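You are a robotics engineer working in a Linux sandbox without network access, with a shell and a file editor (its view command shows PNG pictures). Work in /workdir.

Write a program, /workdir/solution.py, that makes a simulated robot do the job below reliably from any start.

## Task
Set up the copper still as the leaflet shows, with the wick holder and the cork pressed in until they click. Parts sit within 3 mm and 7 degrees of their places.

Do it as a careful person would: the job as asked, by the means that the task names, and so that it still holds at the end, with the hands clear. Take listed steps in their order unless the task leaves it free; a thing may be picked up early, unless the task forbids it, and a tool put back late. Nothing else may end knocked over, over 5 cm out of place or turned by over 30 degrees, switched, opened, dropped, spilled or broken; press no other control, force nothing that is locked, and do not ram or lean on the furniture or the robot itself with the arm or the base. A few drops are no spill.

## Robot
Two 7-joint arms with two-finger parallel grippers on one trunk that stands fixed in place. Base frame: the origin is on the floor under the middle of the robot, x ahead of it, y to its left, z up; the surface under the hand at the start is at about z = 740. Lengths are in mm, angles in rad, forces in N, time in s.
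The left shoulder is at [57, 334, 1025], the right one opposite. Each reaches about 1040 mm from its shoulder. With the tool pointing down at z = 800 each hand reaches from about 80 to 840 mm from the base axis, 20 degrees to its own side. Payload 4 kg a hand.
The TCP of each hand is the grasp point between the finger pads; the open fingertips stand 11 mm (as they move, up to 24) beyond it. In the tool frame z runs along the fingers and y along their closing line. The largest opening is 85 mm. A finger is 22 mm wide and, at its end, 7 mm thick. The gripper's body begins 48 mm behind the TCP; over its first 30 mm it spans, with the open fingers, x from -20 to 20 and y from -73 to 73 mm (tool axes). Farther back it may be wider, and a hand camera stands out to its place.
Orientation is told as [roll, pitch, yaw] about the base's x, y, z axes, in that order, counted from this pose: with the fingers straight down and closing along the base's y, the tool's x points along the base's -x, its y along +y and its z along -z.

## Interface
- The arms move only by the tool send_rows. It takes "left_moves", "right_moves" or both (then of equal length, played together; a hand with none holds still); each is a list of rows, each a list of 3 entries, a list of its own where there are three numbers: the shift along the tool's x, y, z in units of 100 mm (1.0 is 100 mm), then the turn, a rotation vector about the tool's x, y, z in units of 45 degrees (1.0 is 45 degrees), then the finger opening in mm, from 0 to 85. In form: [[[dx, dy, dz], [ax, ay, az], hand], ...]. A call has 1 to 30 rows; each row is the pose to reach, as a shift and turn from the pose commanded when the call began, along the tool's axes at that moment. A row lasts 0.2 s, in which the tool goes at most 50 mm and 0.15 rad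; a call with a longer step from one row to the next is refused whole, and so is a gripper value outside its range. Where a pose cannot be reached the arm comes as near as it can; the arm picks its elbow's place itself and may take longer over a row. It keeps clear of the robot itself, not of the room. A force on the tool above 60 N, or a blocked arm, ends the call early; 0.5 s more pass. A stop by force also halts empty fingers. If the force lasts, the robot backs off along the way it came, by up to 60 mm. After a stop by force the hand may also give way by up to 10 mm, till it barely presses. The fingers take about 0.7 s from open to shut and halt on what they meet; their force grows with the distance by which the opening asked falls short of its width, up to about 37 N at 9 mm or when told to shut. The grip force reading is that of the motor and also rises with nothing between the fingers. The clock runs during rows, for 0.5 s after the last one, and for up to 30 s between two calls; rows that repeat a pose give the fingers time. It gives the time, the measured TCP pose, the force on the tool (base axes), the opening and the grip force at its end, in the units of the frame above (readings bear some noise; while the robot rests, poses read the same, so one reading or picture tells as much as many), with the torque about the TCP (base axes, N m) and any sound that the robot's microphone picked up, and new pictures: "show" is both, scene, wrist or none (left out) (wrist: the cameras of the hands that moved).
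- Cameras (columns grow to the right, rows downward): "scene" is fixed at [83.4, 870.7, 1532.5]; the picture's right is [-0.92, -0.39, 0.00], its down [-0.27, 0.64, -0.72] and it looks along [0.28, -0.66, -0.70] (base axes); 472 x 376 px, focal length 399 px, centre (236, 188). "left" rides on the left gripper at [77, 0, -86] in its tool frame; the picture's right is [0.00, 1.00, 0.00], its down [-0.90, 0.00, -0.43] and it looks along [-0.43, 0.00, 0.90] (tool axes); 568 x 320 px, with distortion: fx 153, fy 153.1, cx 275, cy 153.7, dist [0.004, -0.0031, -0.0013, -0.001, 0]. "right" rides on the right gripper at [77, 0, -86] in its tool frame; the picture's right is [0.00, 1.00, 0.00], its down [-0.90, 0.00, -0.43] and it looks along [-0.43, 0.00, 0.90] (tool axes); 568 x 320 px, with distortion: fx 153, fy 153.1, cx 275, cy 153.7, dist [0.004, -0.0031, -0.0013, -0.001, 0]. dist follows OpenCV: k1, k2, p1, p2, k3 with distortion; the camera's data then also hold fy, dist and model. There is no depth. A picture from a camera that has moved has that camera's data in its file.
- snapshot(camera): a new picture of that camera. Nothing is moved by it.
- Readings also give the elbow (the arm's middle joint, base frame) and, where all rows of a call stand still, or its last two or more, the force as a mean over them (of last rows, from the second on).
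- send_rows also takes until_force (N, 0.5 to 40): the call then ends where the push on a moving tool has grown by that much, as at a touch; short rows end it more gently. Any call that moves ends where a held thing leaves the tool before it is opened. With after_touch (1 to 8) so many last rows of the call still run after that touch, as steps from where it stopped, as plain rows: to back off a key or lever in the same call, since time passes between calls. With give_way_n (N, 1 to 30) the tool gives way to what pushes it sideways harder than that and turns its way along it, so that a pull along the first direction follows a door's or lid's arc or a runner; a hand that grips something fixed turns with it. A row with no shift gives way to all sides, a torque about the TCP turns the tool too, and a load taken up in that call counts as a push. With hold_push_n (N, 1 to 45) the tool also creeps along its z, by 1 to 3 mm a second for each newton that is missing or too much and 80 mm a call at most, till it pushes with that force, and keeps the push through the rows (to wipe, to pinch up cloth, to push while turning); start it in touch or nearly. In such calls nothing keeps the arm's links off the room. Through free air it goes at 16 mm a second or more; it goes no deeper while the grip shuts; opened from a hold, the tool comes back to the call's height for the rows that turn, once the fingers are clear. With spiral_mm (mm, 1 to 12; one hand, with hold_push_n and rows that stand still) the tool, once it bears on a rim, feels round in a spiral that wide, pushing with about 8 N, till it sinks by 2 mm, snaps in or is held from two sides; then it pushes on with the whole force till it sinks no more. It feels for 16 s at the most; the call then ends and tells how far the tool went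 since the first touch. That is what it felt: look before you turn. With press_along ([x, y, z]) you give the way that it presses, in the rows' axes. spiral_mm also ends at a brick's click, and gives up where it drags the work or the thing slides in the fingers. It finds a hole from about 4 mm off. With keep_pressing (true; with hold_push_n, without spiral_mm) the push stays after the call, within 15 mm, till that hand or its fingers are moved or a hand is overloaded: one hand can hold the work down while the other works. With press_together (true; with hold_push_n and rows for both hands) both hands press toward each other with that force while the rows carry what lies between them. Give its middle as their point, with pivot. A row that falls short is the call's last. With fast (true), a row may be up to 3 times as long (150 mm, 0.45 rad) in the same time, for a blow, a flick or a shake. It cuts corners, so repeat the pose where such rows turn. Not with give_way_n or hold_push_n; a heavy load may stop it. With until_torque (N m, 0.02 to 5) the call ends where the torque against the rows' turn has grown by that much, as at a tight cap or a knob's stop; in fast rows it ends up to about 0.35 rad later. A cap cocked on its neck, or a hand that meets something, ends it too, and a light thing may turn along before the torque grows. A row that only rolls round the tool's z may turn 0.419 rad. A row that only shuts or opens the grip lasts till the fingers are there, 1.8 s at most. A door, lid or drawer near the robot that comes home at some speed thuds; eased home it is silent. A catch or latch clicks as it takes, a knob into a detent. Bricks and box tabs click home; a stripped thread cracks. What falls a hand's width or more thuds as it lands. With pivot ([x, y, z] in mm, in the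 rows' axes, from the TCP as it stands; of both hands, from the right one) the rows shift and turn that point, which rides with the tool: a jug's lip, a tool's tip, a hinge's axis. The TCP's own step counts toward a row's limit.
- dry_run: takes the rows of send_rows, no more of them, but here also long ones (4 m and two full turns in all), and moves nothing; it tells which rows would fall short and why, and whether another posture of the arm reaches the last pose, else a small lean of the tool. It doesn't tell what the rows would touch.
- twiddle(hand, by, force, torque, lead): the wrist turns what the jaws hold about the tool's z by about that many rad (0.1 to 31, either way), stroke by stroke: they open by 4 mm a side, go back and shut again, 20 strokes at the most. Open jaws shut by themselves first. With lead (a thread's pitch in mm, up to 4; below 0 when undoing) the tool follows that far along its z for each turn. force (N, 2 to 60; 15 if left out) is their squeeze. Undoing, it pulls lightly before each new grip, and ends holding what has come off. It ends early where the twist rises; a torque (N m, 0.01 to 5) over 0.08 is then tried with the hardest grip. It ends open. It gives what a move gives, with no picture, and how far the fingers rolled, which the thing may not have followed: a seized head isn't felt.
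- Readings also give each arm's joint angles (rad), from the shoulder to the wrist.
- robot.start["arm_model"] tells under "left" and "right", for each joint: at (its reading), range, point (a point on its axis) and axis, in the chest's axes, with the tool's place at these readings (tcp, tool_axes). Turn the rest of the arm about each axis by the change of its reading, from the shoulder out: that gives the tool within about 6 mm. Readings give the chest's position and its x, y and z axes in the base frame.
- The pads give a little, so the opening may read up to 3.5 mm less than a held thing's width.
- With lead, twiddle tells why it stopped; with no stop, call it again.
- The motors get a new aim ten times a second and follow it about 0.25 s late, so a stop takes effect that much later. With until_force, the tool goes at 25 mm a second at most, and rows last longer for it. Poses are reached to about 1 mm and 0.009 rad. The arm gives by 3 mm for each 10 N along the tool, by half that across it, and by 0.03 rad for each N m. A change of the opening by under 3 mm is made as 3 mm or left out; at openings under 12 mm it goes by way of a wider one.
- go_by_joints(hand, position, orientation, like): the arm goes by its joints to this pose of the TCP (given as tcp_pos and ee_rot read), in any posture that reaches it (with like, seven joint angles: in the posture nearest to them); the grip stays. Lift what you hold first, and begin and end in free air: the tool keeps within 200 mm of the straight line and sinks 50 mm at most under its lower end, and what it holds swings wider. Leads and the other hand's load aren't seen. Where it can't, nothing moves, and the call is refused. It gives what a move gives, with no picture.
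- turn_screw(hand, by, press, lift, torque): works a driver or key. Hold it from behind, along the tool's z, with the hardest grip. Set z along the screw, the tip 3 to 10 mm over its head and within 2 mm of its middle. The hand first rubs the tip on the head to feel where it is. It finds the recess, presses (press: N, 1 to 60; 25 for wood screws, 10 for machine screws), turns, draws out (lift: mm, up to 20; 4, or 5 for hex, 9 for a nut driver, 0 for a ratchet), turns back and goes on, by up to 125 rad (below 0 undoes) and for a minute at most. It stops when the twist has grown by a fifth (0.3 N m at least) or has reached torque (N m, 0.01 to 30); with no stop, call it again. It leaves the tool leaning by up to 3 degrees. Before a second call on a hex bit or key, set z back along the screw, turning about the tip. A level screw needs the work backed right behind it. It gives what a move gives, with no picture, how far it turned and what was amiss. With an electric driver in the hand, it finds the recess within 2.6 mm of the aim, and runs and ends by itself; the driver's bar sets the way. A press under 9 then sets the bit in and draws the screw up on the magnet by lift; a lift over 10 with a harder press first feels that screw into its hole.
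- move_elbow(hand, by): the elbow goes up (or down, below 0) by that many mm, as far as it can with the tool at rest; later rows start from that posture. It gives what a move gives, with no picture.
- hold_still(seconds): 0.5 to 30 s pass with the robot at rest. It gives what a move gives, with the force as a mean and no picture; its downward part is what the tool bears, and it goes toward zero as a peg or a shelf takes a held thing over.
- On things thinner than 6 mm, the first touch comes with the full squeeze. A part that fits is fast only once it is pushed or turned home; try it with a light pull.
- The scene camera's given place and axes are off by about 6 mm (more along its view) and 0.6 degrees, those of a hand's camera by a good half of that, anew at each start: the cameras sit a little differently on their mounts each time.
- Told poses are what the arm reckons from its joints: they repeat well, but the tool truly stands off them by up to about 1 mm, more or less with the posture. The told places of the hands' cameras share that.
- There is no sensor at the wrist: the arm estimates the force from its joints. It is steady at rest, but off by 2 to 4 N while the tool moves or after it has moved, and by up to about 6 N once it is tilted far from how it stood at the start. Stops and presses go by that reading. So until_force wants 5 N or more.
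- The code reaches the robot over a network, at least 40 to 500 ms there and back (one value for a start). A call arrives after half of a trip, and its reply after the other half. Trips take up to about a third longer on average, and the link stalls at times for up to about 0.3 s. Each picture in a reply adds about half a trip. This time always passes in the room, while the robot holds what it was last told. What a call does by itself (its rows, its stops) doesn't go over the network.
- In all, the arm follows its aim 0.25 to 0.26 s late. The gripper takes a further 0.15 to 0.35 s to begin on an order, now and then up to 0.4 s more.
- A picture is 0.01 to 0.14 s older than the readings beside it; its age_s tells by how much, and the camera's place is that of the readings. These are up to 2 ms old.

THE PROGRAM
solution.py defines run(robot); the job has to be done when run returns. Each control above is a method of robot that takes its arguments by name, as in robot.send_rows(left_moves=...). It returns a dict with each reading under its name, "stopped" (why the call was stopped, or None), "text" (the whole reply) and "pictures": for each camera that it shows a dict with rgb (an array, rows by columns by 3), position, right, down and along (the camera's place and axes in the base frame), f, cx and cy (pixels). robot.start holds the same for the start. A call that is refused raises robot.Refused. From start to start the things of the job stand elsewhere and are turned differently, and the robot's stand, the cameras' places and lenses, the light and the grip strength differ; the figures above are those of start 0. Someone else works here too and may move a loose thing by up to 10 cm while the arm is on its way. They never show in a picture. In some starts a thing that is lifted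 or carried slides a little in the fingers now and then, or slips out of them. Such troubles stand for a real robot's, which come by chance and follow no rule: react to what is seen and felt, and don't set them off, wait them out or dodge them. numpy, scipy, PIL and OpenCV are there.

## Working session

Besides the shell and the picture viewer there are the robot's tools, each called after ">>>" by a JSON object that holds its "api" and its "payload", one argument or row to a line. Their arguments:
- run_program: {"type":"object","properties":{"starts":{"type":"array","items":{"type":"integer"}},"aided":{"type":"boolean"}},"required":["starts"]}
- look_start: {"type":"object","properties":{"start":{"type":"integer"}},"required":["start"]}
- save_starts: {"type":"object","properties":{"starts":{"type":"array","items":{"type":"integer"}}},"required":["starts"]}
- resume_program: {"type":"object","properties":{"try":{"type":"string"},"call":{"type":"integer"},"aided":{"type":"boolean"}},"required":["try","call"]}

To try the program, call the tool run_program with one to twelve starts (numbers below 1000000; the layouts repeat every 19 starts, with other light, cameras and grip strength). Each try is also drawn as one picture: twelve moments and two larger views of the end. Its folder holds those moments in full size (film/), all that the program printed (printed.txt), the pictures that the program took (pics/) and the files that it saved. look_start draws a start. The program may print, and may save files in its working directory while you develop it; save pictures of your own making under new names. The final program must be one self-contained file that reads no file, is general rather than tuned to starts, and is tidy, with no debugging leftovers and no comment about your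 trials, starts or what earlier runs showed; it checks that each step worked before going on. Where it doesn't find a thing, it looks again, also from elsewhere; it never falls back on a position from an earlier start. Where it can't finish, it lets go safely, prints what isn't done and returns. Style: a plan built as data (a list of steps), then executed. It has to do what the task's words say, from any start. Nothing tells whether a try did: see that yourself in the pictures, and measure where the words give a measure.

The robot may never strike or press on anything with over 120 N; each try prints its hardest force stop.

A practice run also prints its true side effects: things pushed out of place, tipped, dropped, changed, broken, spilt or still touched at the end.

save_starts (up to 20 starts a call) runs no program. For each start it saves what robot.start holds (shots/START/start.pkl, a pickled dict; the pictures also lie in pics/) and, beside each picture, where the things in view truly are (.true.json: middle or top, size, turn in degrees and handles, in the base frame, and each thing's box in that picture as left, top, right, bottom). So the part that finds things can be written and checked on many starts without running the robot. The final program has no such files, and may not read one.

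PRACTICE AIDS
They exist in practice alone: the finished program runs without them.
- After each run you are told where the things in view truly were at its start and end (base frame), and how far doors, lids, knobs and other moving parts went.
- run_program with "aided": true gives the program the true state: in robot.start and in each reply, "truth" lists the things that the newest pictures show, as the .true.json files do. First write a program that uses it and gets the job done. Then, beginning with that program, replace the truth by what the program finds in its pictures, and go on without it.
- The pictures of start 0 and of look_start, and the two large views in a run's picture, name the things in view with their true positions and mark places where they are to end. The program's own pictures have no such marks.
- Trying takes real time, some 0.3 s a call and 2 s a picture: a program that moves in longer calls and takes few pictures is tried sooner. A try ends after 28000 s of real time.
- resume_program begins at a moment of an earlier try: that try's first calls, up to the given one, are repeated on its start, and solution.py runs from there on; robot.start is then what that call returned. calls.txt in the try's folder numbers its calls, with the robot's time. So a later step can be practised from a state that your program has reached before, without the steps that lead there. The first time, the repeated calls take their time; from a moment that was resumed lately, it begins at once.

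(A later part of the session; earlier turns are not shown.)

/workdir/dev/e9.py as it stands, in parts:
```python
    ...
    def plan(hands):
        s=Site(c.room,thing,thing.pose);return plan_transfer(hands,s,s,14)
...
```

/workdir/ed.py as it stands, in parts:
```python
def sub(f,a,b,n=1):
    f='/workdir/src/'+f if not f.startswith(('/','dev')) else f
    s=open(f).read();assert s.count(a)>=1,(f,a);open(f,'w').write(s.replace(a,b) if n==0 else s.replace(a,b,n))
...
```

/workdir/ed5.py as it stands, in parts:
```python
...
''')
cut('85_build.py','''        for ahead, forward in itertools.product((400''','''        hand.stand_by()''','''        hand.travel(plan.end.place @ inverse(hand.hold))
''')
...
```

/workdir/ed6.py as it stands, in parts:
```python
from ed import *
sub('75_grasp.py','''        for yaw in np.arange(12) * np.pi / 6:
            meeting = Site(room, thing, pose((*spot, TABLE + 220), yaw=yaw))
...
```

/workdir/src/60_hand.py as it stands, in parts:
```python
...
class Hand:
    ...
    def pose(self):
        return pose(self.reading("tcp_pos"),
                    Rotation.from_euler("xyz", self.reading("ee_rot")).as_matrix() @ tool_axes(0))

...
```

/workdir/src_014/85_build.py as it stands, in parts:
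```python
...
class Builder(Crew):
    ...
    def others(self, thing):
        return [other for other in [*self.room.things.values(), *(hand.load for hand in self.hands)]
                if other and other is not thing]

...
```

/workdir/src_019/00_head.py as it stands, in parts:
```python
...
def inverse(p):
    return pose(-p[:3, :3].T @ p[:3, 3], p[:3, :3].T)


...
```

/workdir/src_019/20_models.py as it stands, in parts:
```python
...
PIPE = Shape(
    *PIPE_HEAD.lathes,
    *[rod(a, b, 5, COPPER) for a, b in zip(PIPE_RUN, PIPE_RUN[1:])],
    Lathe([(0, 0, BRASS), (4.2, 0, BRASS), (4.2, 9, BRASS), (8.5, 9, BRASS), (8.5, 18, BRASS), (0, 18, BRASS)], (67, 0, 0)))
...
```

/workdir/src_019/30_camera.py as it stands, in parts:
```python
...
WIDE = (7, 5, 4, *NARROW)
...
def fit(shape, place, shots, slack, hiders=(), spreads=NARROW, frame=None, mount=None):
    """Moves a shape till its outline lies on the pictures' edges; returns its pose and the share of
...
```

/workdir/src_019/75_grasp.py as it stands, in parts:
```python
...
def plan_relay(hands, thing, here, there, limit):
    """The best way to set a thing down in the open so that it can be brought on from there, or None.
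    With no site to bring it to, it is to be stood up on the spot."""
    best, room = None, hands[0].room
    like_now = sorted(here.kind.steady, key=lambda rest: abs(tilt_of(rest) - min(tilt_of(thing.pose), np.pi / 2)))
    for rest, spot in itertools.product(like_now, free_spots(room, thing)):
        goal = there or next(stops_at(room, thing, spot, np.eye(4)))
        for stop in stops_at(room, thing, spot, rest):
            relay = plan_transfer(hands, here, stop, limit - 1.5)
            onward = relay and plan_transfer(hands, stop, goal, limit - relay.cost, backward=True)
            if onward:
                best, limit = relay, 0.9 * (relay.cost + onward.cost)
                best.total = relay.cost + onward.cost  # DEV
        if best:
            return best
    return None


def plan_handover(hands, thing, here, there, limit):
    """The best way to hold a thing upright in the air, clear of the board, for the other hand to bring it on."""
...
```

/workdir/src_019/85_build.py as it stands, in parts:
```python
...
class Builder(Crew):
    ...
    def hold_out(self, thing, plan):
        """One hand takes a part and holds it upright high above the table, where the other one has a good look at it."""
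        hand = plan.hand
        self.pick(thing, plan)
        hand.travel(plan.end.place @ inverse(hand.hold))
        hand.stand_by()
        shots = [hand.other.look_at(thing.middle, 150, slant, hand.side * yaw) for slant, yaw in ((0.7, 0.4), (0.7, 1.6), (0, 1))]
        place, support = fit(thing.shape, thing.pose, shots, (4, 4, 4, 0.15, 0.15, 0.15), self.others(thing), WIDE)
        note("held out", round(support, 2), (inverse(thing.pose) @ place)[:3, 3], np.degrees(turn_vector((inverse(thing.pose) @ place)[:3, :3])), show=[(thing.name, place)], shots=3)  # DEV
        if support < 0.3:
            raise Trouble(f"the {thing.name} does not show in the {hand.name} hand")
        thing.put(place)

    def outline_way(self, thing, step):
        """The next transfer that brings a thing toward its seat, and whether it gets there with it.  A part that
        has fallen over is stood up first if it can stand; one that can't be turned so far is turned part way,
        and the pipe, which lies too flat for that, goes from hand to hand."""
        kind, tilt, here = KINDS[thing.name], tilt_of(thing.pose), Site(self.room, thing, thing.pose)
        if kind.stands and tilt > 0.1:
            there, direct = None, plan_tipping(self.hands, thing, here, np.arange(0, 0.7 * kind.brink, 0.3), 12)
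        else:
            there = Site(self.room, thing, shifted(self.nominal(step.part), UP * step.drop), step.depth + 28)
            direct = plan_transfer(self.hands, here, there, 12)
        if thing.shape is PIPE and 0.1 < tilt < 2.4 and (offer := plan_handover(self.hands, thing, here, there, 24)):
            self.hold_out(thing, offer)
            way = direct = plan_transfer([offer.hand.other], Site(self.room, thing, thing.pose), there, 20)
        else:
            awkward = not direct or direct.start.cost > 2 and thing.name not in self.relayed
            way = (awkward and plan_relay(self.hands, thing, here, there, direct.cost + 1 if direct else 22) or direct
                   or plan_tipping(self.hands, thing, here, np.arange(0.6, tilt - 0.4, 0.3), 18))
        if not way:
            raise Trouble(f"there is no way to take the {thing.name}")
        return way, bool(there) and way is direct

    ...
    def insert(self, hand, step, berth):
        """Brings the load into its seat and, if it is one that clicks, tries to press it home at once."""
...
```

```bash
cd /workdir; cat src/65_search.py; sed -n 1,281p src/40_find.py
```

```text
# ---------------------------------------------------------------- telling the parts apart

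ON_TABLE = np.array([1, 1, 0, 0, 0, 0])
TURNING = np.array([0, 0, 0, 0, 0, 1])
FAINT, LIKELY, SURE, PLAIN = 0.22, 0.33, 0.45, 0.68      # qualities of a match


def home_in(kind, place, shots, hiders, leans=False):
    """From a rough place of a part that rests, or else leans, to the true one; returns the quality (up to 1) and the pose."""
    shape, turns = kind.shape, kind.period_at(place) > 0
    shots = best_views(shots, carry(place, shape.points), 3)
    suits, place = slide(shape, place, shots, 6 + shape.reach / 4, hiders)
    if suits < 0.15:
        return 0.0, place
    if turns:
        centre = carry(place, shape.centre)
        place = max((slide(shape, moved(place, TURNING * yaw * min(0.3, 12 / shape.reach), centre), shots, 5, hiders)
                     for yaw in (-1, -0.5, 0, 0.5, 1)), key=first)[1]
    slack = 4 * ON_TABLE + 0.15 * TURNING * turns + leans * np.array([0, 0, 6, 0.2, 0.2, 0])
    place, support = fit(shape, place, shots, slack, hiders, (4, 3) * leans + (2.5, 2, 1.5, 1, 1))
    return (support + slide(shape, place, shots, 0, hiders)[0]) / 2, place


def fit_widely(shape, place, shots, hiders, turns, span):
    """Fits a shape to pictures, the first from above.  As like edges lie side by side, it also starts from turns
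    and from shifts by up to the span.  Returns the pose, at the height that it had, and the share of edges that fit."""
    middle = carry(place, shape.middle)

    def tried(start):
        found, support = fit(shape, start, shots, (3, 3, 2, 0, 0, 0.1 * turns), hiders)
        ray = carry(found, shape.middle) - shots[0].eye      # a picture tells the way to a thing better than how far it is
        level = shifted(found, ray / ray[2] * (place - found)[2, 3])
        far = np.linalg.norm(carry(level, shape.middle) - middle)
        return support + 0.3 * slide(shape, found, shots, 0, hiders)[0] - 0.06 * far / span, level, support

    ring = [np.array([np.cos(a), np.sin(a), 0, 0, 0, 0]) for a in np.arange(6) * np.pi / 3]
    twists = [TURNING * yaw * min(0.2, 9 / shape.reach) for yaw in (-3, -2, -1, 1, 2, 3) if turns]
    best = tried(place)
    for motions in ([span * way for way in ring], twists, [span / 2 * way for way in ring], twists[2:4]):
        start = best[1]
        best = max([best, *(tried(moved(start, motion, carry(start, shape.centre))) for motion in motions)], key=first)
    return best[1:]


def grounds_at(spot, reach, things):
    """The heights that a part of this reach may lie on with its centre at a spot: the table's or a wooden block's."""
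    for thing in wooden_and_other(things)[0]:
        block, local = thing.shape.blocks[0], carry(inverse(thing.pose), spot)
        outside = np.maximum(block.low - local, local - block.high)[:2].max()
        if outside < reach / 2:
            return [TABLE + block.high[2]] + [TABLE] * bool(outside > 0)
    return [TABLE]


def poses_at(kind, rests, spot, shots, hiders, count=3):
    """The few ways of resting with its centre near a spot that suit the pictures best."""
    shots, tried = best_views(shots, spot + kind.shape.points - kind.shape.centre, 2), []
    for rest, ground in itertools.product(rests, grounds_at(spot, kind.shape.reach, hiders)):
        for yaw in np.arange(0, kind.period_at(rest) + 0.01, min(0.55, 20 / kind.shape.reach)):
            place = pose(yaw=yaw) @ rest
            place[:3, 3] += np.r_[(spot - carry(place, kind.shape.centre))[:2], ground]
            tried.append(slide(kind.shape, place, shots, 6 + kind.shape.reach / 3, hiders))
            if len(tried) > 3 and max(tried, key=first)[0] < 0:
                break
    return [place for _, place in sorted(tried, key=first)[-count:]]


def guesses_for(name, kind, evidence, shots, hiders, anyhow=False):
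    """Places where a part may be, in one of its usual rests or else anyhow, as (quality, thing)."""
    places, rests = [], kind.rests if anyhow else kind.usual
    for rest in rests:
        places += [place for score, place in evidence.matches(kind.shape, rest, kind.period_at(rest), 3) if score > 0.04]
    spots = []
    for centre in [carry(place, kind.shape.centre) for place in places] + evidence.spots(2 + anyhow):
        if all(np.linalg.norm((centre - spot)[:2]) > max(12, kind.shape.reach / 2) for spot in spots):
            spots.append(centre)
    if anyhow or kind.shape.reach < 40 and len(rests) > 1:
        places += [place for spot in spots for place in poses_at(kind, rests, spot, shots, hiders)]
    else:
        places += [moved(place, TURNING * np.pi, carry(place, kind.shape.centre))
                   for place in places if kind.period_at(place) > THIRD]
    fits = [home_in(kind, place, shots, hiders) for place in places]
    guesses = [(quality, Thing(name, kind.shape, place)) for quality, place in fits if quality > (FAINT if anyhow else LIKELY)]
    taken = wooden_and_other(hiders)[1] if anyhow else hiders
    return [guess for guess in guesses if not any(overlap(guess[1], other) for other in taken)]


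class Silhouettes:
    """What stands out in a shape's colours round a spot, on a coarse grid for each picture, to try many poses on."""

    def __init__(self, shape, spot, shots, hiders):
        self.shape, self.spot, self.views = shape, spot, []
        self.points = np.random.default_rng(0).permutation(np.c_[shape.points, np.ones(len(shape.points))])[:500].T
        wooden, other = wooden_and_other(hiders)
        other += [Thing(thing.name, Shape(*thing.shape.lathes), thing.pose) for thing in wooden]
        cell = max(np.sqrt(len(shape.points) / 110), 1.2)
        self.side = side = int((2.4 * shape.reach + 24) / cell)
        grid = np.stack(np.meshgrid(*[(np.arange(2 * side) + 0.5) / 2] * 2, [1.0]), -1).reshape(-1, 3)
        for shot in shots:
            way, scale = unit(spot - shot.eye), np.linalg.norm(spot - shot.eye) / cell
            lens = np.array([[scale, 0, side / 2], [0, scale, side / 2], [0, 0, 1]]) @ [*across(way), way]
            beyond = shot.eye + 2000 * unit(grid @ np.linalg.inv(lens).T)
            pixels, on_wood = shot.project(beyond), hidden(beyond, shot.eye, wooden)
            clear = shot.sees(pixels) & ~hidden(beyond, shot.eye, other)
            shown = shot.materials[tuple(np.round(pixels).astype(int).T[::-1] * clear)] / 255
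            shown[on_wood, GREEN], shown[on_wood, WOOD] = shown[on_wood][:, [GREEN, WOOD]].sum(1), 0
            own = shown[:, np.setdiff1d(shape.materials, (-1, HOLE))].sum(1).clip(0, 1)
            stands_out = (1.2 * own + 0.3 - 0.7 * shown[:, GREEN]).clip(0, 1)
            shares = np.c_[clear * stands_out, clear].reshape(side, 2, side, 2, 2).mean((1, 3))
            shares[[0, -1]] = shares[:, [0, -1]] = 0
            self.views.append((lens @ np.c_[np.eye(3), -shot.eye], np.float32(shares.reshape(-1, 2))))

    def scores(self, places):
        """For each pose, how far the shape's silhouettes coincide with what stands out."""
        both, either = 0.0, 1.0
        for matrix, shares in self.views:
            flat = np.float32(matrix @ places) @ np.float32(self.points)
            u, v = np.moveaxis((flat[:, :2] / flat[:, 2:]).astype(np.int32).clip(0, self.side - 1), 1, 0)
            covered = np.zeros((len(places), len(shares)), np.float32)
            np.put_along_axis(covered, v * self.side + u, 1, 1)
            shared, solid = (covered @ shares).T
            both, either = both + shared, either + solid + shares[:, 0].sum() - shared
        return both / either

    def search(self, starts, count, litter=8):
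        """The few poses that coincide best, bred by ever smaller changes from some starts and many chance ones."""
        chance, centre = np.random.default_rng(0), self.shape.centre
        places = np.array([*starts, *(pose(self.spot - r @ centre, r) for r in Rotation.random(240, 0).as_matrix())])
        for size in np.geomspace(1, 0.06, 24):
            tried = np.repeat(places, litter, 0)
            changes = size * chance.normal(size=(len(tried), 6)) * chance.uniform(0.2, 1, (len(tried), 1))
            changes[::litter] = 0
            centres = tried[:, :3] @ np.r_[centre, 1] + changes[:, :3] * (4 + self.shape.reach / 8)
            tried[:, :3, :3] = Rotation.from_rotvec(0.45 * changes[:, 3:]).as_matrix() @ tried[:, :3, :3]
            tried[:, :3, 3] = centres - tried[:, :3, :3] @ centre
            tried[:, 2, 3] += (TABLE - (tried[:, 2] @ self.points).min(1)).clip(0)
            scores = self.scores(tried).reshape(-1, litter)
            best = np.argsort(-scores.max(1))[:max(int(0.88 * len(scores)), 12)]
            places = tried[litter * best + scores[best].argmax(1)]
        return places[:count]


def lie_of(kind, places, shots, hiders):
    """How a part lies that close views show at about the first of these places, as (quality, pose)."""
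    def ranked(starts, leans=False):
        fits = [home_in(kind, start, shots, hiders, leans) for start in starts]
        return sorted((((2 * quality + coincidence(kind.shape, place, shots, hiders)) / 3, place)
                       for quality, place in fits), key=first, reverse=True)

    spot = carry(places[0], kind.shape.centre)
    found = ranked([*places, *(place for rest in kind.rests for place in poses_at(kind, [rest], spot, shots, hiders, 2))])
    found = ranked([moved(place, TURNING * yaw, carry(place, kind.shape.centre))
                    for _, place in found[:4] for yaw in (0, np.pi)])[0]
    if found[0] < PLAIN:
        silhouettes = Silhouettes(kind.shape, carry(found[1], kind.shape.centre), shots, hiders)
        leaning = ranked([found[1], places[0], *silhouettes.search([found[1], *places], 5)], True)[0]
        note("leaning", round(found[0], 2), round(leaning[0], 2))  # DEV
        if leaning[0] > found[0] + 0.045:
            found = leaning
    if kind.reversible and tilt_of(found[1]) > np.pi / 2:
        return found[0], found[1] @ moved(np.eye(4), (0, 0, 0, 0, np.pi, 0), kind.shape.middle * UP)
    return found


def overlap(one, other):
    """Whether the middle of the smaller of two things lies within the larger one, seen from above."""
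    small, large = sorted((one, other), key=lambda thing: thing.shape.reach)
    hull = cv2.convexHull(np.ascontiguousarray(large.body.points[:, :2]))
    return cv2.pointPolygonTest(hull, tuple(map(float, small.middle[:2])), True) > -2 - 1.5 * large.margin


def identify(kinds, evidence, shots, known):
    """Finds parts of these named kinds one by one, the surest first; returns them as (quality, thing)."""
    found, guesses, known = [], {}, list(known)
    while True:
        missing = [name for name in kinds if all(name != thing.name for _, thing in found)]
        for name in missing:
            if name not in guesses:
                guesses[name] = guesses_for(name, kinds[name], evidence, shots, known)
        if not any(guesses[name] for name in missing):
            return found
        found.append(max((guess for name in missing for guess in guesses[name]), key=first))
        known.append(found[-1][1])
        known[-1].q = (found[-1][0], sorted([(round(g[0], 2), g[1].name) for n in missing for g in guesses[n] if overlap(g[1], known[-1]) and (g[1].name != known[-1].name or g[1].pose[:3, 2] @ known[-1].pose[:3, 2] < 0.9 or 'rack' in g[1].name and g[1].pose[:3, 0] @ known[-1].pose[:3, 0] < 0.9)])[-1:])  # DEV
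        evidence.rule_out(evidence.inside(known[-1].body.points))
        guesses = {name: [guess for guess in guesses[name] if not overlap(guess[1], known[-1])] for name in missing}
        if max((guess[0] for rest in guesses.values() for guess in rest), default=0) < SURE + 0.1:
            guesses = {name: rest for name, rest in guesses.items() if rest and max(rest, key=first)[0] > SURE}


def gone_from(shot, thing, hiders):
    """Whether a picture has a good view of a thing's place and does not show it there."""
    points, way = carry(thing.pose, thing.shape.points[::7]), shot.eye - thing.middle
    if np.linalg.norm(way) > 200 + 5 * thing.shape.reach or unit(way)[2] < 0.6:
        return False
    if (shot.sees(shot.project(points)) & ~hidden(points, shot.eye, hiders)).mean() < 0.7:
        return False
    return slide(thing.shape, thing.pose, [shot], 5, hiders)[0] < 0.05


# ---------------------------------------------------------------- finding things by their colours

# Per material: mean and spread of brightness, redness and blueness (logarithmic, against the table's green).
TINTS = [(GREEN, (-0.15, 0.00, 0.00), (0.55, 0.06, 0.06)),
         (WOOD, (0.42, 0.54, -0.08), (0.30, 0.06, 0.06)),
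         (WOOD, (0.70, 0.51, -0.17), (0.22, 0.07, 0.05)),
         (COPPER, (0.15, 0.93, -0.35), (0.55, 0.15, 0.13)),
         (COPPER, (-0.75, 1.60, -0.25), (0.50, 0.45, 0.25)),
         (BRASS, (0.25, 0.54, -0.65), (0.55, 0.12, 0.28)),
         (IRON, (-0.75, 0.27, 0.18), (0.40, 0.09, 0.08)),
         (STEEL, (0.62, 0.31, 0.21), (0.35, 0.06, 0.06)),
         (WHITE, (1.38, 0.33, 0.26), (0.27, 0.06, 0.06)),
         (BLUE, (-0.40, -0.06, 1.10), (0.50, 0.16, 0.32)),
         (PURPLE, (0.05, 0.45, 0.73), (0.35, 0.08, 0.17)),
         (HOLE, (-1.50, 0.45, -0.25), (0.45, 0.50, 0.60))]


def materials_in(shot):
    """For each pixel, how much it looks like each material (0 to 255)."""
    logs = np.log(shot.rgb.astype(np.float32) + 6)
    red, green, blue = np.moveaxis(logs, -1, 0)
    table = (green - red > 0.12) & (green - blue > 0.08) & ~shot.blind
    logs -= np.median(logs[table if table.sum() > 200 else ~shot.blind], axis=0)
    tint = logs @ np.array([[1 / 3, 1, 0], [1 / 3, -1, -1], [1 / 3, 0, 1]], np.float32)
    tint[shot.rgb.min(2) > 243] = (1.15, 0.33, 0.25)      # glare
    likeness = np.zeros((*green.shape, HOLE + 1), np.float32)
    for material, mean, spread in TINTS:
        away = (tint - np.float32(mean)) / np.float32(spread)
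        likeness[..., material] += (1 + np.einsum("ijk,ijk->ij", away, away) / 4) ** -3
    likeness /= likeness.sum(2, keepdims=True) + 0.01
    likeness[..., COPPER] += 0.5 * likeness[..., HOLE]
    likeness[..., [STEEL, WHITE]] += 0.5 * likeness[..., [WHITE, STEEL]]
    return (255 * likeness).astype(np.uint8)


@lru_cache(maxsize=None)
def top_view(shape, rest):
    """Points on what shows of a resting shape from above and on the table round it,
    with their materials and their shares in the whole."""
    rest = np.reshape(rest, (4, 4))
    cloud = carry(rest, shape.points)
    low, high = cloud.min(0)[:2], cloud.max(0)[:2]
    step = max(1.0, (high - low).max() / 150)
    rim = int(np.ceil(max(6.0, shape.reach / 12) / step))
    ticks = [np.arange(a - step * (rim + 1), b + step * (rim + 2), step) for a, b in zip(low, high)]
    grid = np.stack(np.meshgrid(*ticks, [0.0], indexing="ij"), -1).reshape(-1, 3)
    eye = np.array([*(low + high) / 2, 2e4])
    rays = unit(grid - eye)
    distance, faces = shape.cast(carry(inverse(rest), eye), rays @ rest[:3, :3])
    material = shape.materials[faces]
    solid = (material >= 0).reshape(len(ticks[0]), -1).astype(np.uint8)
    gaps = cv2.distanceTransform(1 - solid, cv2.DIST_L2, 3).ravel()
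    grid[material >= 0] = (eye + rays * np.where(material >= 0, distance, 0)[:, None])[material >= 0]
    material[(gaps > rim / 3) & (gaps <= rim)] = GREEN
    chosen, shares = [], []
    for m in np.unique(material[material >= 0]):
        every = np.flatnonzero(material == m)
        some = np.random.default_rng(0).permutation(every)[:90]
        chosen += list(some)
        shares += [(1 if m == GREEN else len(every) / solid.sum()) / len(some)] * len(some)
    return grid[chosen], material[chosen], np.array(shares)


def wooden_and_other(things):
    """The things that a part may lie on as on the table, and the rest."""
    return [thing for thing in things if thing.shape.wooden], [thing for thing in things if not thing.shape.wooden]


def slide(shape, place, shots, span, hiders=()):
    """Shifts a shape over the table, by the span at most, to where the pictures' colours suit it best:
    its own within its outline, the ground's round it.  Returns how well they do (up to 1) and the pose."""
    ticks = np.linspace(-span, span, 11 if span else 1)
    shifts = np.stack(np.meshgrid(ticks, ticks, [0.0]), -1).reshape(-1, 1, 3)
    sums, weights = np.outer((0, 5.0), np.ones(len(shifts))), np.full((2, len(shifts)), 8.0)
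    wooden, other = wooden_and_other(hiders)
    for shot in shots:
        wood = shot.cover([thing.body.points[::9] for thing in wooden], 0)
        flat = shot.project(carry(place, shape.points[::5]))
        low, high = np.clip([flat.min(0), flat.max(0)], -100, 700)
        step = max(np.sqrt(np.prod(high - low + 1)) / 19, 1)
        rim = 1.4 * step + 3
        grid = np.stack(np.meshgrid(*[np.arange(a - rim, b + rim + 1, step) for a, b in zip(low, high)]), -1)
        rays = shot.rays(grid.reshape(-1, 2))
        distance, faces = shape.cast(carry(inverse(place), shot.eye), rays @ place[:3, :3])
        solid, material = faces >= 0, shape.materials[faces]
        gaps = step * cv2.distanceTransform((~solid).reshape(grid.shape[:2]).astype(np.uint8), cv2.DIST_L2, 3).ravel()
        points = shot.eye + rays * np.where(solid, distance, np.linalg.norm(carry(place, shape.middle) - shot.eye))[:, None]
        clear = ~hidden(points, shot.eye, wooden)
        clear &= ~hidden(np.where(solid[:, None], points, shot.eye + 2000 * rays), shot.eye, other)
        clear &= (material != STEEL) | ~mirrors_table(
            rays @ place[:3, :3], shape.normals(carry(inverse(place), points), faces), place[2, :3])
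        own = np.setdiff1d(material, (-1, HOLE))
        for k, chosen in enumerate((clear & solid, clear & (gaps > 2.2) & (gaps < rim))):
            pixels = shot.project(points[chosen] + shifts)
            seen = shot.sees(pixels)
            u, v = np.moveaxis(np.round(pixels).astype(int) * seen[..., None], -1, 0)
            shown = shot.materials[v, u] / np.float32(255)
            shown[..., GREEN] += wood[v, u] * shown[..., WOOD]
            shown[..., WOOD] *= ~wood[v, u]
            if k:
                suits = 0.6 * shown[..., GREEN] + 0.4 * (1 - shown[..., own].max(2, initial=0))
            else:
                suits = 0.4 * (1 - shown[..., GREEN]) + 0.6 * shown[:, np.arange(chosen.sum()), material[chosen]]
            sums[k], weights[k] = sums[k] + (suits * seen).sum(1), weights[k] + seen.sum(1)
    scores = (sums / weights).sum(0) - 1
    return scores.max(), shifted(place, shifts[scores.argmax(), 0])


def coincidence(shape, place, shots, hiders):
    """How far a shape's silhouette coincides with what stands out from the table round it (up to 1)."""
    both, either, offsets = 0.0, 1.0, shape.points[::5] - shape.centre
    for shot in shots:
        around = shot.cover([carry(place, shape.centre + 1.2 * np.vstack([offsets, -offsets]))], 3) & ~shot.blind
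        v, u = np.nonzero(around)
        v, u = [index[::1 + len(v) // 2000] for index in (v, u)]
        rays = shot.rays(np.c_[u, v])
        clear = ~hidden(shot.eye + 2000 * rays, shot.eye, hiders)
        solid = shape.cast(carry(inverse(place), shot.eye), rays @ place[:3, :3])[1] >= 0
        other = shot.materials[v, u, GREEN] < 60
        both, either = both + (solid & other & clear).sum(), either + ((solid | other) & clear).sum()
    return both / either


def agreement(shot, shape, places):
    """How well a picture's edges and colours agree with a held shape at each of these places,
    of which the first is the expected one."""
    flat = shot.project(np.vstack([carry(place, shape.points[::9]) for place in places[::3]]))
    low, high = np.clip([flat.min(0) - 2, flat.max(0) + 2], 0, shot.size)
    step = max(np.sqrt(np.prod(high - low + 1)) / 45, 1)
    grid = np.stack(np.meshgrid(*[np.arange(a, b, step) for a, b in zip(low, high)]), -1).reshape(-1, 2)
    grid = grid[shot.sees(grid)]
    rays, shown, sums = shot.rays(grid), shot.materials[tuple(np.round(grid).astype(int).T[::-1])] / 255, []
    for place in places:
        eye = carry(inverse(place), shot.eye)
        step = max(1.5 * np.linalg.norm(eye - shape.middle) / shot.lens[0, 0], shape.reach / 40)
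        points, ways, plain = shape.outline(eye, place[2, :3], step)
        pixels = shot.project(carry(place, points))
        u, v = unit(shot.project(carry(place, points + 0.1 * ways)) - pixels).T
        edges = (sample(shot.grain, pixels[None])[0] * np.c_[v * v - u * u, -2 * u * v]).sum(1)
        weights = shot.sees(pixels) * np.maximum(plain, 0.5) * (0.1 + np.abs(u))
        faces = shape.cast(eye, rays @ place[:3, :3])[1]
        solid = faces >= 0
        colours = shown[solid, shape.materials[faces[solid]]] - 2 * shown[solid, GREEN]
        sums.append(((edges - 0.1) @ weights, (colours - 0.15).sum(), weights.sum() + 3, solid.sum() + 10))
    sums = np.array(sums)
    return (sums[:, :2] / sums[0, 2:]).sum(1)


def slip_of(shot, shape, place, pivot, pull):
    """The pose of a held shape if a picture shows that it has slid between the pads, along an earlier
    pull or straight down, or that its weight has swung it about the pivot; else None."""
    centre, axis = carry(place, pivot), shot.tool[:3, 1]
    lever = np.linalg.norm(shape.points - pivot, axis=1).max()
    ways = [unit(way - axis * (axis @ way)) for way in np.linspace(pull, -UP, 1 + int(3 * abs(1 + pull[2]) ** 0.5))]
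    tried = [(0.0, shifted(place, way * by)) for way in ways for by in (0, -1, 1, -2, 2, 3)]
    tried += [(0.05, shifted(place, way * by)) for way in ways for by in range(4, 15)]
    if np.linalg.norm(np.cross(carry(place, shape.centre) - centre, axis)) > 20:
        tried += [(0.3, moved(place, np.r_[0, 0, 0, axis * sign * by], centre)) for sign in (-1, 1)
                  for by in np.arange(4.5 / min(lever, 40), 0.5 + lever / 150, min(0.06, 2 / lever))]
    doubts, places = zip(*tried)
    scores = agreement(shot, shape, places) - doubts
    best = scores.argmax()
    note("slip", round(scores[np.array(doubts) > 0].max() - scores[np.array(doubts) == 0].max(), 2), (inverse(place) @ places[best])[:3, 3], np.degrees(turn_vector(places[best][:3, :3] @ place[:3, :3].T) @ axis).round()) if doubts[best] else 0  # DEV
    return places[best] if doubts[best] else None


def best_views(shots, cloud, count):
    """The few pictures that show a cloud of points best: whole, from near and steeply."""
    def worth(shot):
        way = shot.eye - cloud.mean(0)
        return shot.sees(shot.project(cloud[::7])).mean() ** 3 * way[2] ** 2 / np.linalg.norm(way) ** 3
    return sorted(shots, key=worth)[::-1][:count]


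class Evidence:
    """Which material the pictures show at each cell of a stretch of the table, level by level.
    Steep and near views count most.  What known things cover in a picture doesn't count,
    but their bare wood counts as table."""

    def __init__(self, shots, low, high, cell, height, known=(), table=None):
        self.low, self.cell, self.rise = np.array(low, float), cell, 2.4 * cell
        self.counts = np.ceil((np.subtract(high, low)) / cell).astype(int)
        views, (wooden, other) = [], wooden_and_other(known)
        covered = [thing.body.points for thing in other]
        covered += [carry(thing.pose, Shape(lathe).points) for thing in wooden for lathe in thing.shape.lathes]
        for shot in shots:
            rays = shot.rays(np.stack(np.meshgrid(*map(np.arange, shot.size)), -1))
            steep, above = np.maximum(-rays[..., 2], 0.01), shot.eye[2] - TABLE
            weight = steep ** 8 * (300 / above) ** 2
            weight[shot.blind | shot.cover(covered, 1)] = 0
            materials, wood = shot.materials.copy(), shot.cover([thing.body.points for thing in wooden], 1)
            materials[wood, GREEN], materials[wood, WOOD] = materials[wood, GREEN] + materials[wood, WOOD], 0
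            if table is not None:      # the walls tell nothing
                lands = shot.eye[:2] + rays[..., :2] * (above / steep)[..., None]
                materials = materials * ((lands > table.min(0) + (-200, 9)) & (lands < table.max(0) - 9)).all(2)[..., None]
            views.append((shot, materials, weight.astype(np.float32)))
        self.levels = np.stack([self._level(views, TABLE + self.rise * k) for k in range(int(height / self.rise) + 2)])
        self.ground = np.ones(self.counts, bool) if table is None else self.inside(table)      # for a thing's middle
        for thing in other:
            self.rule_out(self.inside(thing.body.points))

    def _level(self, views, z):
        total = np.zeros((*self.counts, HOLE + 1), np.float32)
        weights = np.full(self.counts, 1e-4, np.float32)
        for shot, materials, weight in views:
            span = 2.4 * (shot.eye[2] - z) * np.array([[-1], [1]])
            start, end = np.clip((shot.eye[:2] + span - self.low) / self.cell, 0, self.counts).astype(int)
            if (end > start).all():
                x, y = self.low + start * self.cell
                warp = shot.matrix @ [[0, self.cell, x], [self.cell, 0, y], [0, 0, z], [0, 0, 1]]
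                seen, heft = [cv2.warpPerspective(image, warp, tuple(map(int, (end - start)[::-1])),
                                                  flags=cv2.WARP_INVERSE_MAP | cv2.INTER_LINEAR)
                              for image in (materials, weight)]
                window = tuple(map(slice, start, end))
                total[window] += seen * heft[..., None]
                weights[window] += heft
        shares = np.moveaxis(total / weights[..., None], -1, 0) * (100 / 255)
        shares[1:] -= 0.5 * shares[GREEN]
        return shares.astype(np.int8)

    def table(self):
        """The corners of the rectangle round the largest green patch, or None."""
        mask = cv2.morphologyEx((self.levels[0, GREEN] > 50).astype(np.uint8), cv2.MORPH_OPEN, np.ones((3, 3)))
        _, labels, stats, _ = cv2.connectedComponentsWithStats(mask)
        if len(stats) < 2:
            return None
        cells = np.argwhere(labels == 1 + stats[1:, cv2.CC_STAT_AREA].argmax())
        return self.low + self.cell * cv2.boxPoints(cv2.minAreaRect(cells.astype(np.float32)))

    def inside(self, points):
        """The cells within the convex hull of these points of the room."""
        cells = np.round((points[:, :2] - self.low) / self.cell).astype(np.int32)
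        return cv2.fillConvexPoly(np.zeros(self.counts, np.uint8), cv2.convexHull(cells[:, ::-1].copy()), 1) > 0

    def rule_out(self, cells):
        """Nothing more is to be found in these cells."""
        self.levels[:, GREEN, cells] = 80
        self.levels[:, GREEN + 1:, cells] = -50
        self.ground[cells] = False

    def spots(self, count):
        """The middles of the few largest patches on the table that are not green and not yet explained."""
        other = self.levels[1:6, GREEN + 1:].clip(0).sum(1, dtype=np.int16).max(0) > 55
        mask = cv2.morphologyEx((other & self.ground).astype(np.uint8), cv2.MORPH_OPEN, np.ones((3, 3)))
        _, _, stats, middles = cv2.connectedComponentsWithStats(mask)
        width = np.minimum(stats[1:, cv2.CC_STAT_WIDTH], stats[1:, cv2.CC_STAT_HEIGHT])
        return [np.r_[self.low + self.cell * middles[1 + i, ::-1], TABLE + 15] for i in np.argsort(-width)[:count]]

    def matches(self, shape, rest, period, count):
        """The best few places of a shape that rests so, as (score up to 1, pose).
        period: the turn about the vertical after which it looks the same (0 for any)."""
        points, materials, shares = top_view(shape, tuple(rest.ravel()))
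        levels = np.clip(np.round(points[:, 2] / self.rise).astype(int), 0, len(self.levels) - 1)
        main = materials == np.bincount(materials, shares * np.where(materials == HOLE, 0.05, materials != GREEN)).argmax()
        crowd = [np.sort(np.linalg.norm(points[main] - p, axis=1))[:20].sum() for p in points[main]]
        anchor = np.flatnonzero(main)[np.argmin(crowd)]
        stride = 1 + int(shape.reach / 15 / self.cell)
        seeds = cv2.dilate((self.levels[levels[anchor], materials[anchor]] > 25).astype(np.uint8), np.ones((3, 3)))
        seeded = np.argwhere(seeds[::stride, ::stride]) * stride
        steps = np.array([self.counts[1], 1])
        planes = (levels * (HOLE + 1) + materials) * self.counts.prod()
        turns = max(1, int(period * shape.reach / (1.6 * self.cell * stride)))
        parts = np.float32(np.c_[materials == GREEN, materials != GREEN] * shares[:, None] / 100)
        found = []
        for yaw in np.arange(turns) * period / turns:
            offsets = (points - points[anchor]) @ turn(UP * yaw).T
            middle = np.round(offsets[materials != GREEN, :2].mean(0) / self.cell).astype(int)
            cells = seeded[self.ground.take((seeded + middle) @ steps, mode="clip")]
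            picks = (cells @ steps)[:, None] + planes + np.round(offsets[:, :2] / self.cell).astype(int) @ steps
            scores = (self.levels.take(picks, mode="clip") @ parts).clip(0).prod(1)
            origins = self.low + cells * self.cell - (turn(UP * yaw) @ points[anchor])[:2]
            found.append(np.c_[scores, origins, np.full(len(cells), yaw)][np.argsort(-scores)[:400]])
        found, best = np.vstack(found), []
        while len(found) and len(best) < count:
            score, x, y, yaw = found[found[:, 0].argmax()]
            best.append((score, pose((x, y, TABLE), yaw=yaw) @ rest))
            found = found[(np.hypot(*(found[:, 1:3] - (x, y)).T) > max(12, shape.reach / 3))
                          | (abs(wrap(found[:, 3] - yaw, period or 1)) > 0.7)]
        return best
```

```bash
cd /workdir; cat dev/e7.py dev/rec.py mk.sh ed.py; cat all10.sh all24.sh; cat st.py
```

```text
_run=run
def run(robot):
    import traceback
    t0=_time.process_time();rec=Rec(robot);init=Builder.__init__;sv=Builder.survey
    def i2(s,r): init(s,r);rec.crew=s
    def s2(s): sv(s);note('END','survey cpu',round(_time.process_time()-t0),set(LOOSE)-set(s.room.things) or '')
    Builder.__init__=i2;Builder.survey=s2
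    try: _run(rec)
    except Exception as e: note('END',repr(e),traceback.format_exc())
    note('END','fitted',len(rec.crew.fitted),'cpu',round(_time.process_time()-t0),'t',rec.last['t'])


import pickle as _pk, time as _time
np.set_printoptions(precision=1, suppress=True, linewidth=200, floatmode='fixed')
_REC=[None]
class Rec:
    """records all calls"""
    def __init__(s,robot):
        s._r=robot;s.start=robot.start;s.Refused=robot.Refused;s.tag='';s.f=open('log.pkl','wb');s.last=robot.start;s.n=0;s.put(('start',{},robot.start));_REC[0]=s;s.crew=None;s.txt=open('notes.txt','w')
    def put(s,x): _pk.dump(x,s.f);s.f.flush()
    def __getattr__(s,n):
        f=getattr(s._r,n)
        def g(**kw):
            t=_time.time();r=f(**kw);r['real']=_time.time()-t;r['tag']=s.tag;s.n+=1
            if 'left_tcp_pos' not in r: s.put((n,kw,{**{k:v for k,v in s.last.items() if k.startswith(('left_','right_','t'))},**r,'noread':1}))
            else: s.last=r;s.put((n,kw,r))
            return r
        return g
def state_of(c):
    return dict(fix={h.name:h.mount.fix for h in c.hands},table=c.room.table,things={k:t.pose for k,t in c.room.things.items()},opening={h.name:h.opening for h in c.hands},home={h.name:h.is_parked for h in c.hands},loads={h.name:(h.load.name,h.hold,c.plan.hold.pivot) for h in c.hands if h.load})
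def note(*a,**k):
    s=_REC[0]
    if not s: return
    line=' '.join(str(x) for x in (s.n,)+a);print(line,file=s.txt,flush=True)
    if a[0] in('TROUBLE','seek','END','slip'): print(line)
    s.put(('note',dict(k,line=line,what=a[0],state=state_of(s.crew) if s.crew and s.crew.room else None),{}))
def said(r): return [l for l in r["text"].split("\n") if not l.startswith(("left_", "right_", "chest", "t:","left j","right j"))]
import os as _os
_K=int((_os.getcwd().split('start')+['0'])[1]);_rng=np.random.default_rng(_K)
def OFFSET(): return np.zeros(3)
#!/bin/bash
cd /workdir; cat src/*.py dev/rec.py "$@" > solution.py; python3 -m py_compile solution.py
def sub(f,a,b,n=1):
    f='/workdir/src/'+f if not f.startswith(('/','dev')) else f
    s=open(f).read();assert s.count(a)>=1,(f,a);open(f,'w').write(s.replace(a,b) if n==0 else s.replace(a,b,n))
def cut(f,a,b,new):
    f='/workdir/src/'+f
    s=open(f).read();i=s.index(a);j=s.index(b,i+1) if b else len(s);open(f,'w').write(s[:i]+new+s[j:])
(timeout 570 python3 t10.py 0 1 2 3 4 5 6 7 8 9 > o1.txt 2>&1 & timeout 570 python3 t10.py 10 11 12 13 14 15 16 17 18 > o2.txt 2>&1; wait); cat o1.txt o2.txt
export OMP_NUM_THREADS=1 OPENBLAS_NUM_THREADS=1; (timeout 1500 python3 t24.py 0 1 2 3 4 5 6 7 8 > o1.txt 2>&1 &  timeout 1500 python3 t24.py 9 10 11 12 13 14 15 16 17 18 > o2.txt 2>&1; wait); cat o1.txt o2.txt
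# a Builder on the fake robot in the state of a note of a run
from t24 import *
from nv import shape_of
def crew_at(run,n0):
    log=readlog(run);n=0
    for name,k,r in log:
        if name=='note':
            if k['state']: st=k['state']
            if n>=n0: break
        else: n+=name!='start'
    f,c=prep(int(run.split('start')[1])%19);s=f.start=log[0][2];f.r.update(s);f.r['stopped']=None
    for h in c.hands:
        h.chain=f.ch[h.name]=Chain(s['arm_model'][h.name],np.array(s['chest position']));h.settle_elbow(h.home)
    c.know_table(st['table']);R=c.room;R.floor=TABLE+15
    for nm,p in st['things'].items(): R.add(Thing(nm,shape_of(nm),p,8*(nm=='leaflet')))
    for s in PLAN:
        if s.part in R.things and np.linalg.norm((R.things[s.part].pose-c.nominal(s.part))[:3,3])<6: c.fitted.append(s.part);c.unracked.add(s.part)
    return f,c
step_of=lambda n:next(s for s in PLAN if s.part==n)
```

```bash
cd /workdir; cat > ed8.py <<'EOF'
from ed import *
sub('85_build.py','''        if thing.shape is PIPE and 0.1 < tilt < 2.4 and (offer := plan_handover(self.hands, thing, here, there, 24)):
''','''        offer = not direct and thing.shape is PIPE and 0.1 < tilt < 2.4 and plan_handover(self.hands, thing, here, there, 24)
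        if offer:
''')
sub('75_grasp.py','''            if onward:
                best, limit = offer,''','''            if onward and np.linalg.norm(offer.hold.pivot - onward.hold.pivot) > 45:
                best, limit = offer,''')
sub('85_build.py','''        place, support = fit(thing.shape, thing.pose, shots, (4, 4, 4, 0.15, 0.15, 0.15), self.others(thing), WIDE)
''','''        starts = [thing.pose, hand.pose @ inverse(plan.hold.tool)]
        starts += [start @ pose((x, 0, z)) for start in starts for x in (-7, 7) for z in (-7, 7)]
        place, support = max((fit(thing.shape, start, shots, (4, 4, 4, 0.15, 0.15, 0.15), self.others(thing), WIDE)
                              for start in starts), key=itemgetter(1))
''')
EOF
python3 ed8.py; ./mk.sh dev/e7.py; export OMP_NUM_THREADS=1 OPENBLAS_NUM_THREADS=1; time bash all10.sh
```

```text
0 29 s  MISSING []
1 35 s triv 0.41, trip 0.39 MISSING []
2 36 s  MISSING []
3 32 s wick 0.57/0.55wic D3, trip 0.39 D5 MISSING []
4 29 s leg  1.00 D3, trip 0.33 MISSING []
5 43 s trip 0.47 D12 MISSING ['thermometer']
6 30 s triv 0.40 MISSING []
7 26 s  MISSING []
8 46 s wick 0.64/0.57wic, triv 0.39 MISSING []
9 29 s trip 0.42 MISSING []
10 28 s  MISSING []
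11 27 s wick 0.60/0.55wic MISSING []
12 31 s coil 0.51 D3, triv 0.42 MISSING []
13 35 s triv 0.40 MISSING ['can']
14 28 s  MISSING []
15 42 s wick 0.58/0.52wic a14, ther 0.47/0.42the MISSING []
16 37 s trip 0.35 D4 MISSING []
17 33 s coil 0.46 D4, triv 0.43 D13 MISSING []
18 35 s  MISSING []
real	5m41.421s
user	10m32.968s
sys	0m1.397s
```

```bash
cd /workdir; export OMP_NUM_THREADS=1 OPENBLAS_NUM_THREADS=1; cat t10.py; cat lay.py | head -30; grep -l thermometer runs/*/notes.txt | head -40; grep -h "survey cpu" runs/01[4-9]*/notes.txt | sort | uniq -c | sort -rn | grep "{"
```

```text
from sv import *
from fake import Fake
for k in map(int,sys.argv[1:]):
    S,room,log=survey(k);t=time.time();S=[s for s in S if s.tag in('cal','scan')]
    c=Crew(Fake(k));c.room=room;room.missing=dict.fromkeys([*RACKS,*LOOSE]);c.recognise(S,False);c.take_stock(S)
    P=pickle.load(open(rundir(RUNS[k])+'/parts.pkl','rb'));txt=[]
    for n,th in room.things.items():
        if n not in P: continue
        d=np.linalg.norm(th.middle[:2]-carry(P[n],th.shape.middle)[:2]);a=np.degrees(np.arccos(min(1,th.pose[:3,2]@P[n][:3,2])));q=getattr(th,'q',(1,[]))
        x=(f"/{q[1][0][0]}{q[1][0][1][:3]}" if q[1] and q[1][0][0]>q[0]-.07 else '')+(f" a{a:.0f}" if a>8 else '')+(f" D{d:.0f}" if d>3 else '')
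        if x or q[0]<.42: txt.append(f"{n[:4]} {q[0]:.2f}"+x)
    print(k,round(time.time()-t),'s',', '.join(txt),'MISSING',list(room.missing),flush=True)
import json,glob,pickle,numpy as np,cv2
def truth(k):
    T={}
    for f in sorted(glob.glob(f'/workdir/shots/{k}/pics/*.true.json')):
        for t in json.load(open(f))['things']:
            T[(t['name'],round(t['centre'][0]),round(t['centre'][1]))]=t
    return list(T.values())
if __name__=='__main__':
  ims=[]
  for k in range(19):
    im=np.full((300,440,3),255,'u1');S=0.33
    P=lambda x,y:(int(220-y*S),int(330-x*S))
    for t in truth(k):
        x,y,z=t['centre'];a=np.radians(t['yaw']);w,h=t['size'][:2]
        c=[P(x+np.cos(a)*i*w/2-np.sin(a)*j*h/2,y+np.sin(a)*i*w/2+np.cos(a)*j*h/2) for i,j in((1,1),(1,-1),(-1,-1),(-1,1))]
        cv2.polylines(im,[np.array(c)],True,(0,0,255) if t['tilt']>20 else (0,0,0));cv2.putText(im,t['name'].split()[-1][:3],P(x,y),0,0.35,(255,0,0))
    cv2.putText(im,str(k),(4,20),0,0.7,(0,100,0));cv2.circle(im,P(57,334),3,(0,128,0));cv2.circle(im,P(57,-334),3,(0,128,0));im[:,0]=0;im[0]=0
    ims.append(im)
  ims.append(im*0)
  cv2.imwrite('v/lay.png',np.vstack([np.hstack(ims[j:j+4]) for j in range(0,20,4)]))
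runs/014_start1054/notes.txt
runs/014_start14/notes.txt
runs/014_start18/notes.txt
runs/014_start5/notes.txt
runs/015_start20/notes.txt
runs/015_start32/notes.txt
runs/016_start100/notes.txt
runs/016_start102/notes.txt
runs/016_start106/notes.txt
runs/016_start98/notes.txt
runs/017_start201/notes.txt
runs/017_start202/notes.txt
runs/017_start204/notes.txt
runs/017_start205/notes.txt
runs/017_start206/notes.txt
runs/018_start301/notes.txt
runs/018_start303/notes.txt
runs/019_start308/notes.txt
runs/019_start309/notes.txt
      1 76 END survey cpu 61 {'thermometer'}
```

```bash
cd /workdir; export OMP_NUM_THREADS=1 OPENBLAS_NUM_THREADS=1; free -m; cat > /tmp/m.py <<'EOF'
import sys,resource,runpy,os
os.chdir('/workdir');sys.path.insert(0,'/workdir')
sys.argv=sys.argv[1:]
runpy.run_path(sys.argv[0],run_name='__main__')
print('maxrss MB',resource.getrusage(resource.RUSAGE_SELF).ru_maxrss/1024)
EOF
(python3 /tmp/m.py t24.py 3 | grep -v LEEWAY | tail -5) & (python3 /tmp/m.py t10.py 5); wait; cat /sys/fs/cgroup/memory.max 2>/dev/null; cat /sys/fs/cgroup/memory.peak 2>/dev/null; df -h /workdir | tail -1; du -sh runs
```

```text
               total        used        free      shared  buff/cache   available
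Mem:            3984         359        3164          13         711        3625
Swap:              0           0           0
5 39 s trip 0.47 D12 MISSING ['thermometer']
maxrss MB 335.31640625
   wick holder relay0[7.8 47/43 w18]
   coil [4.8 18/72 w18]
3 522 calls 825 sim s 49 cpu elbow 3
maxrss MB 355.26171875
/dev/vda        252G   13G   69G  16% /
9.9G	runs
```

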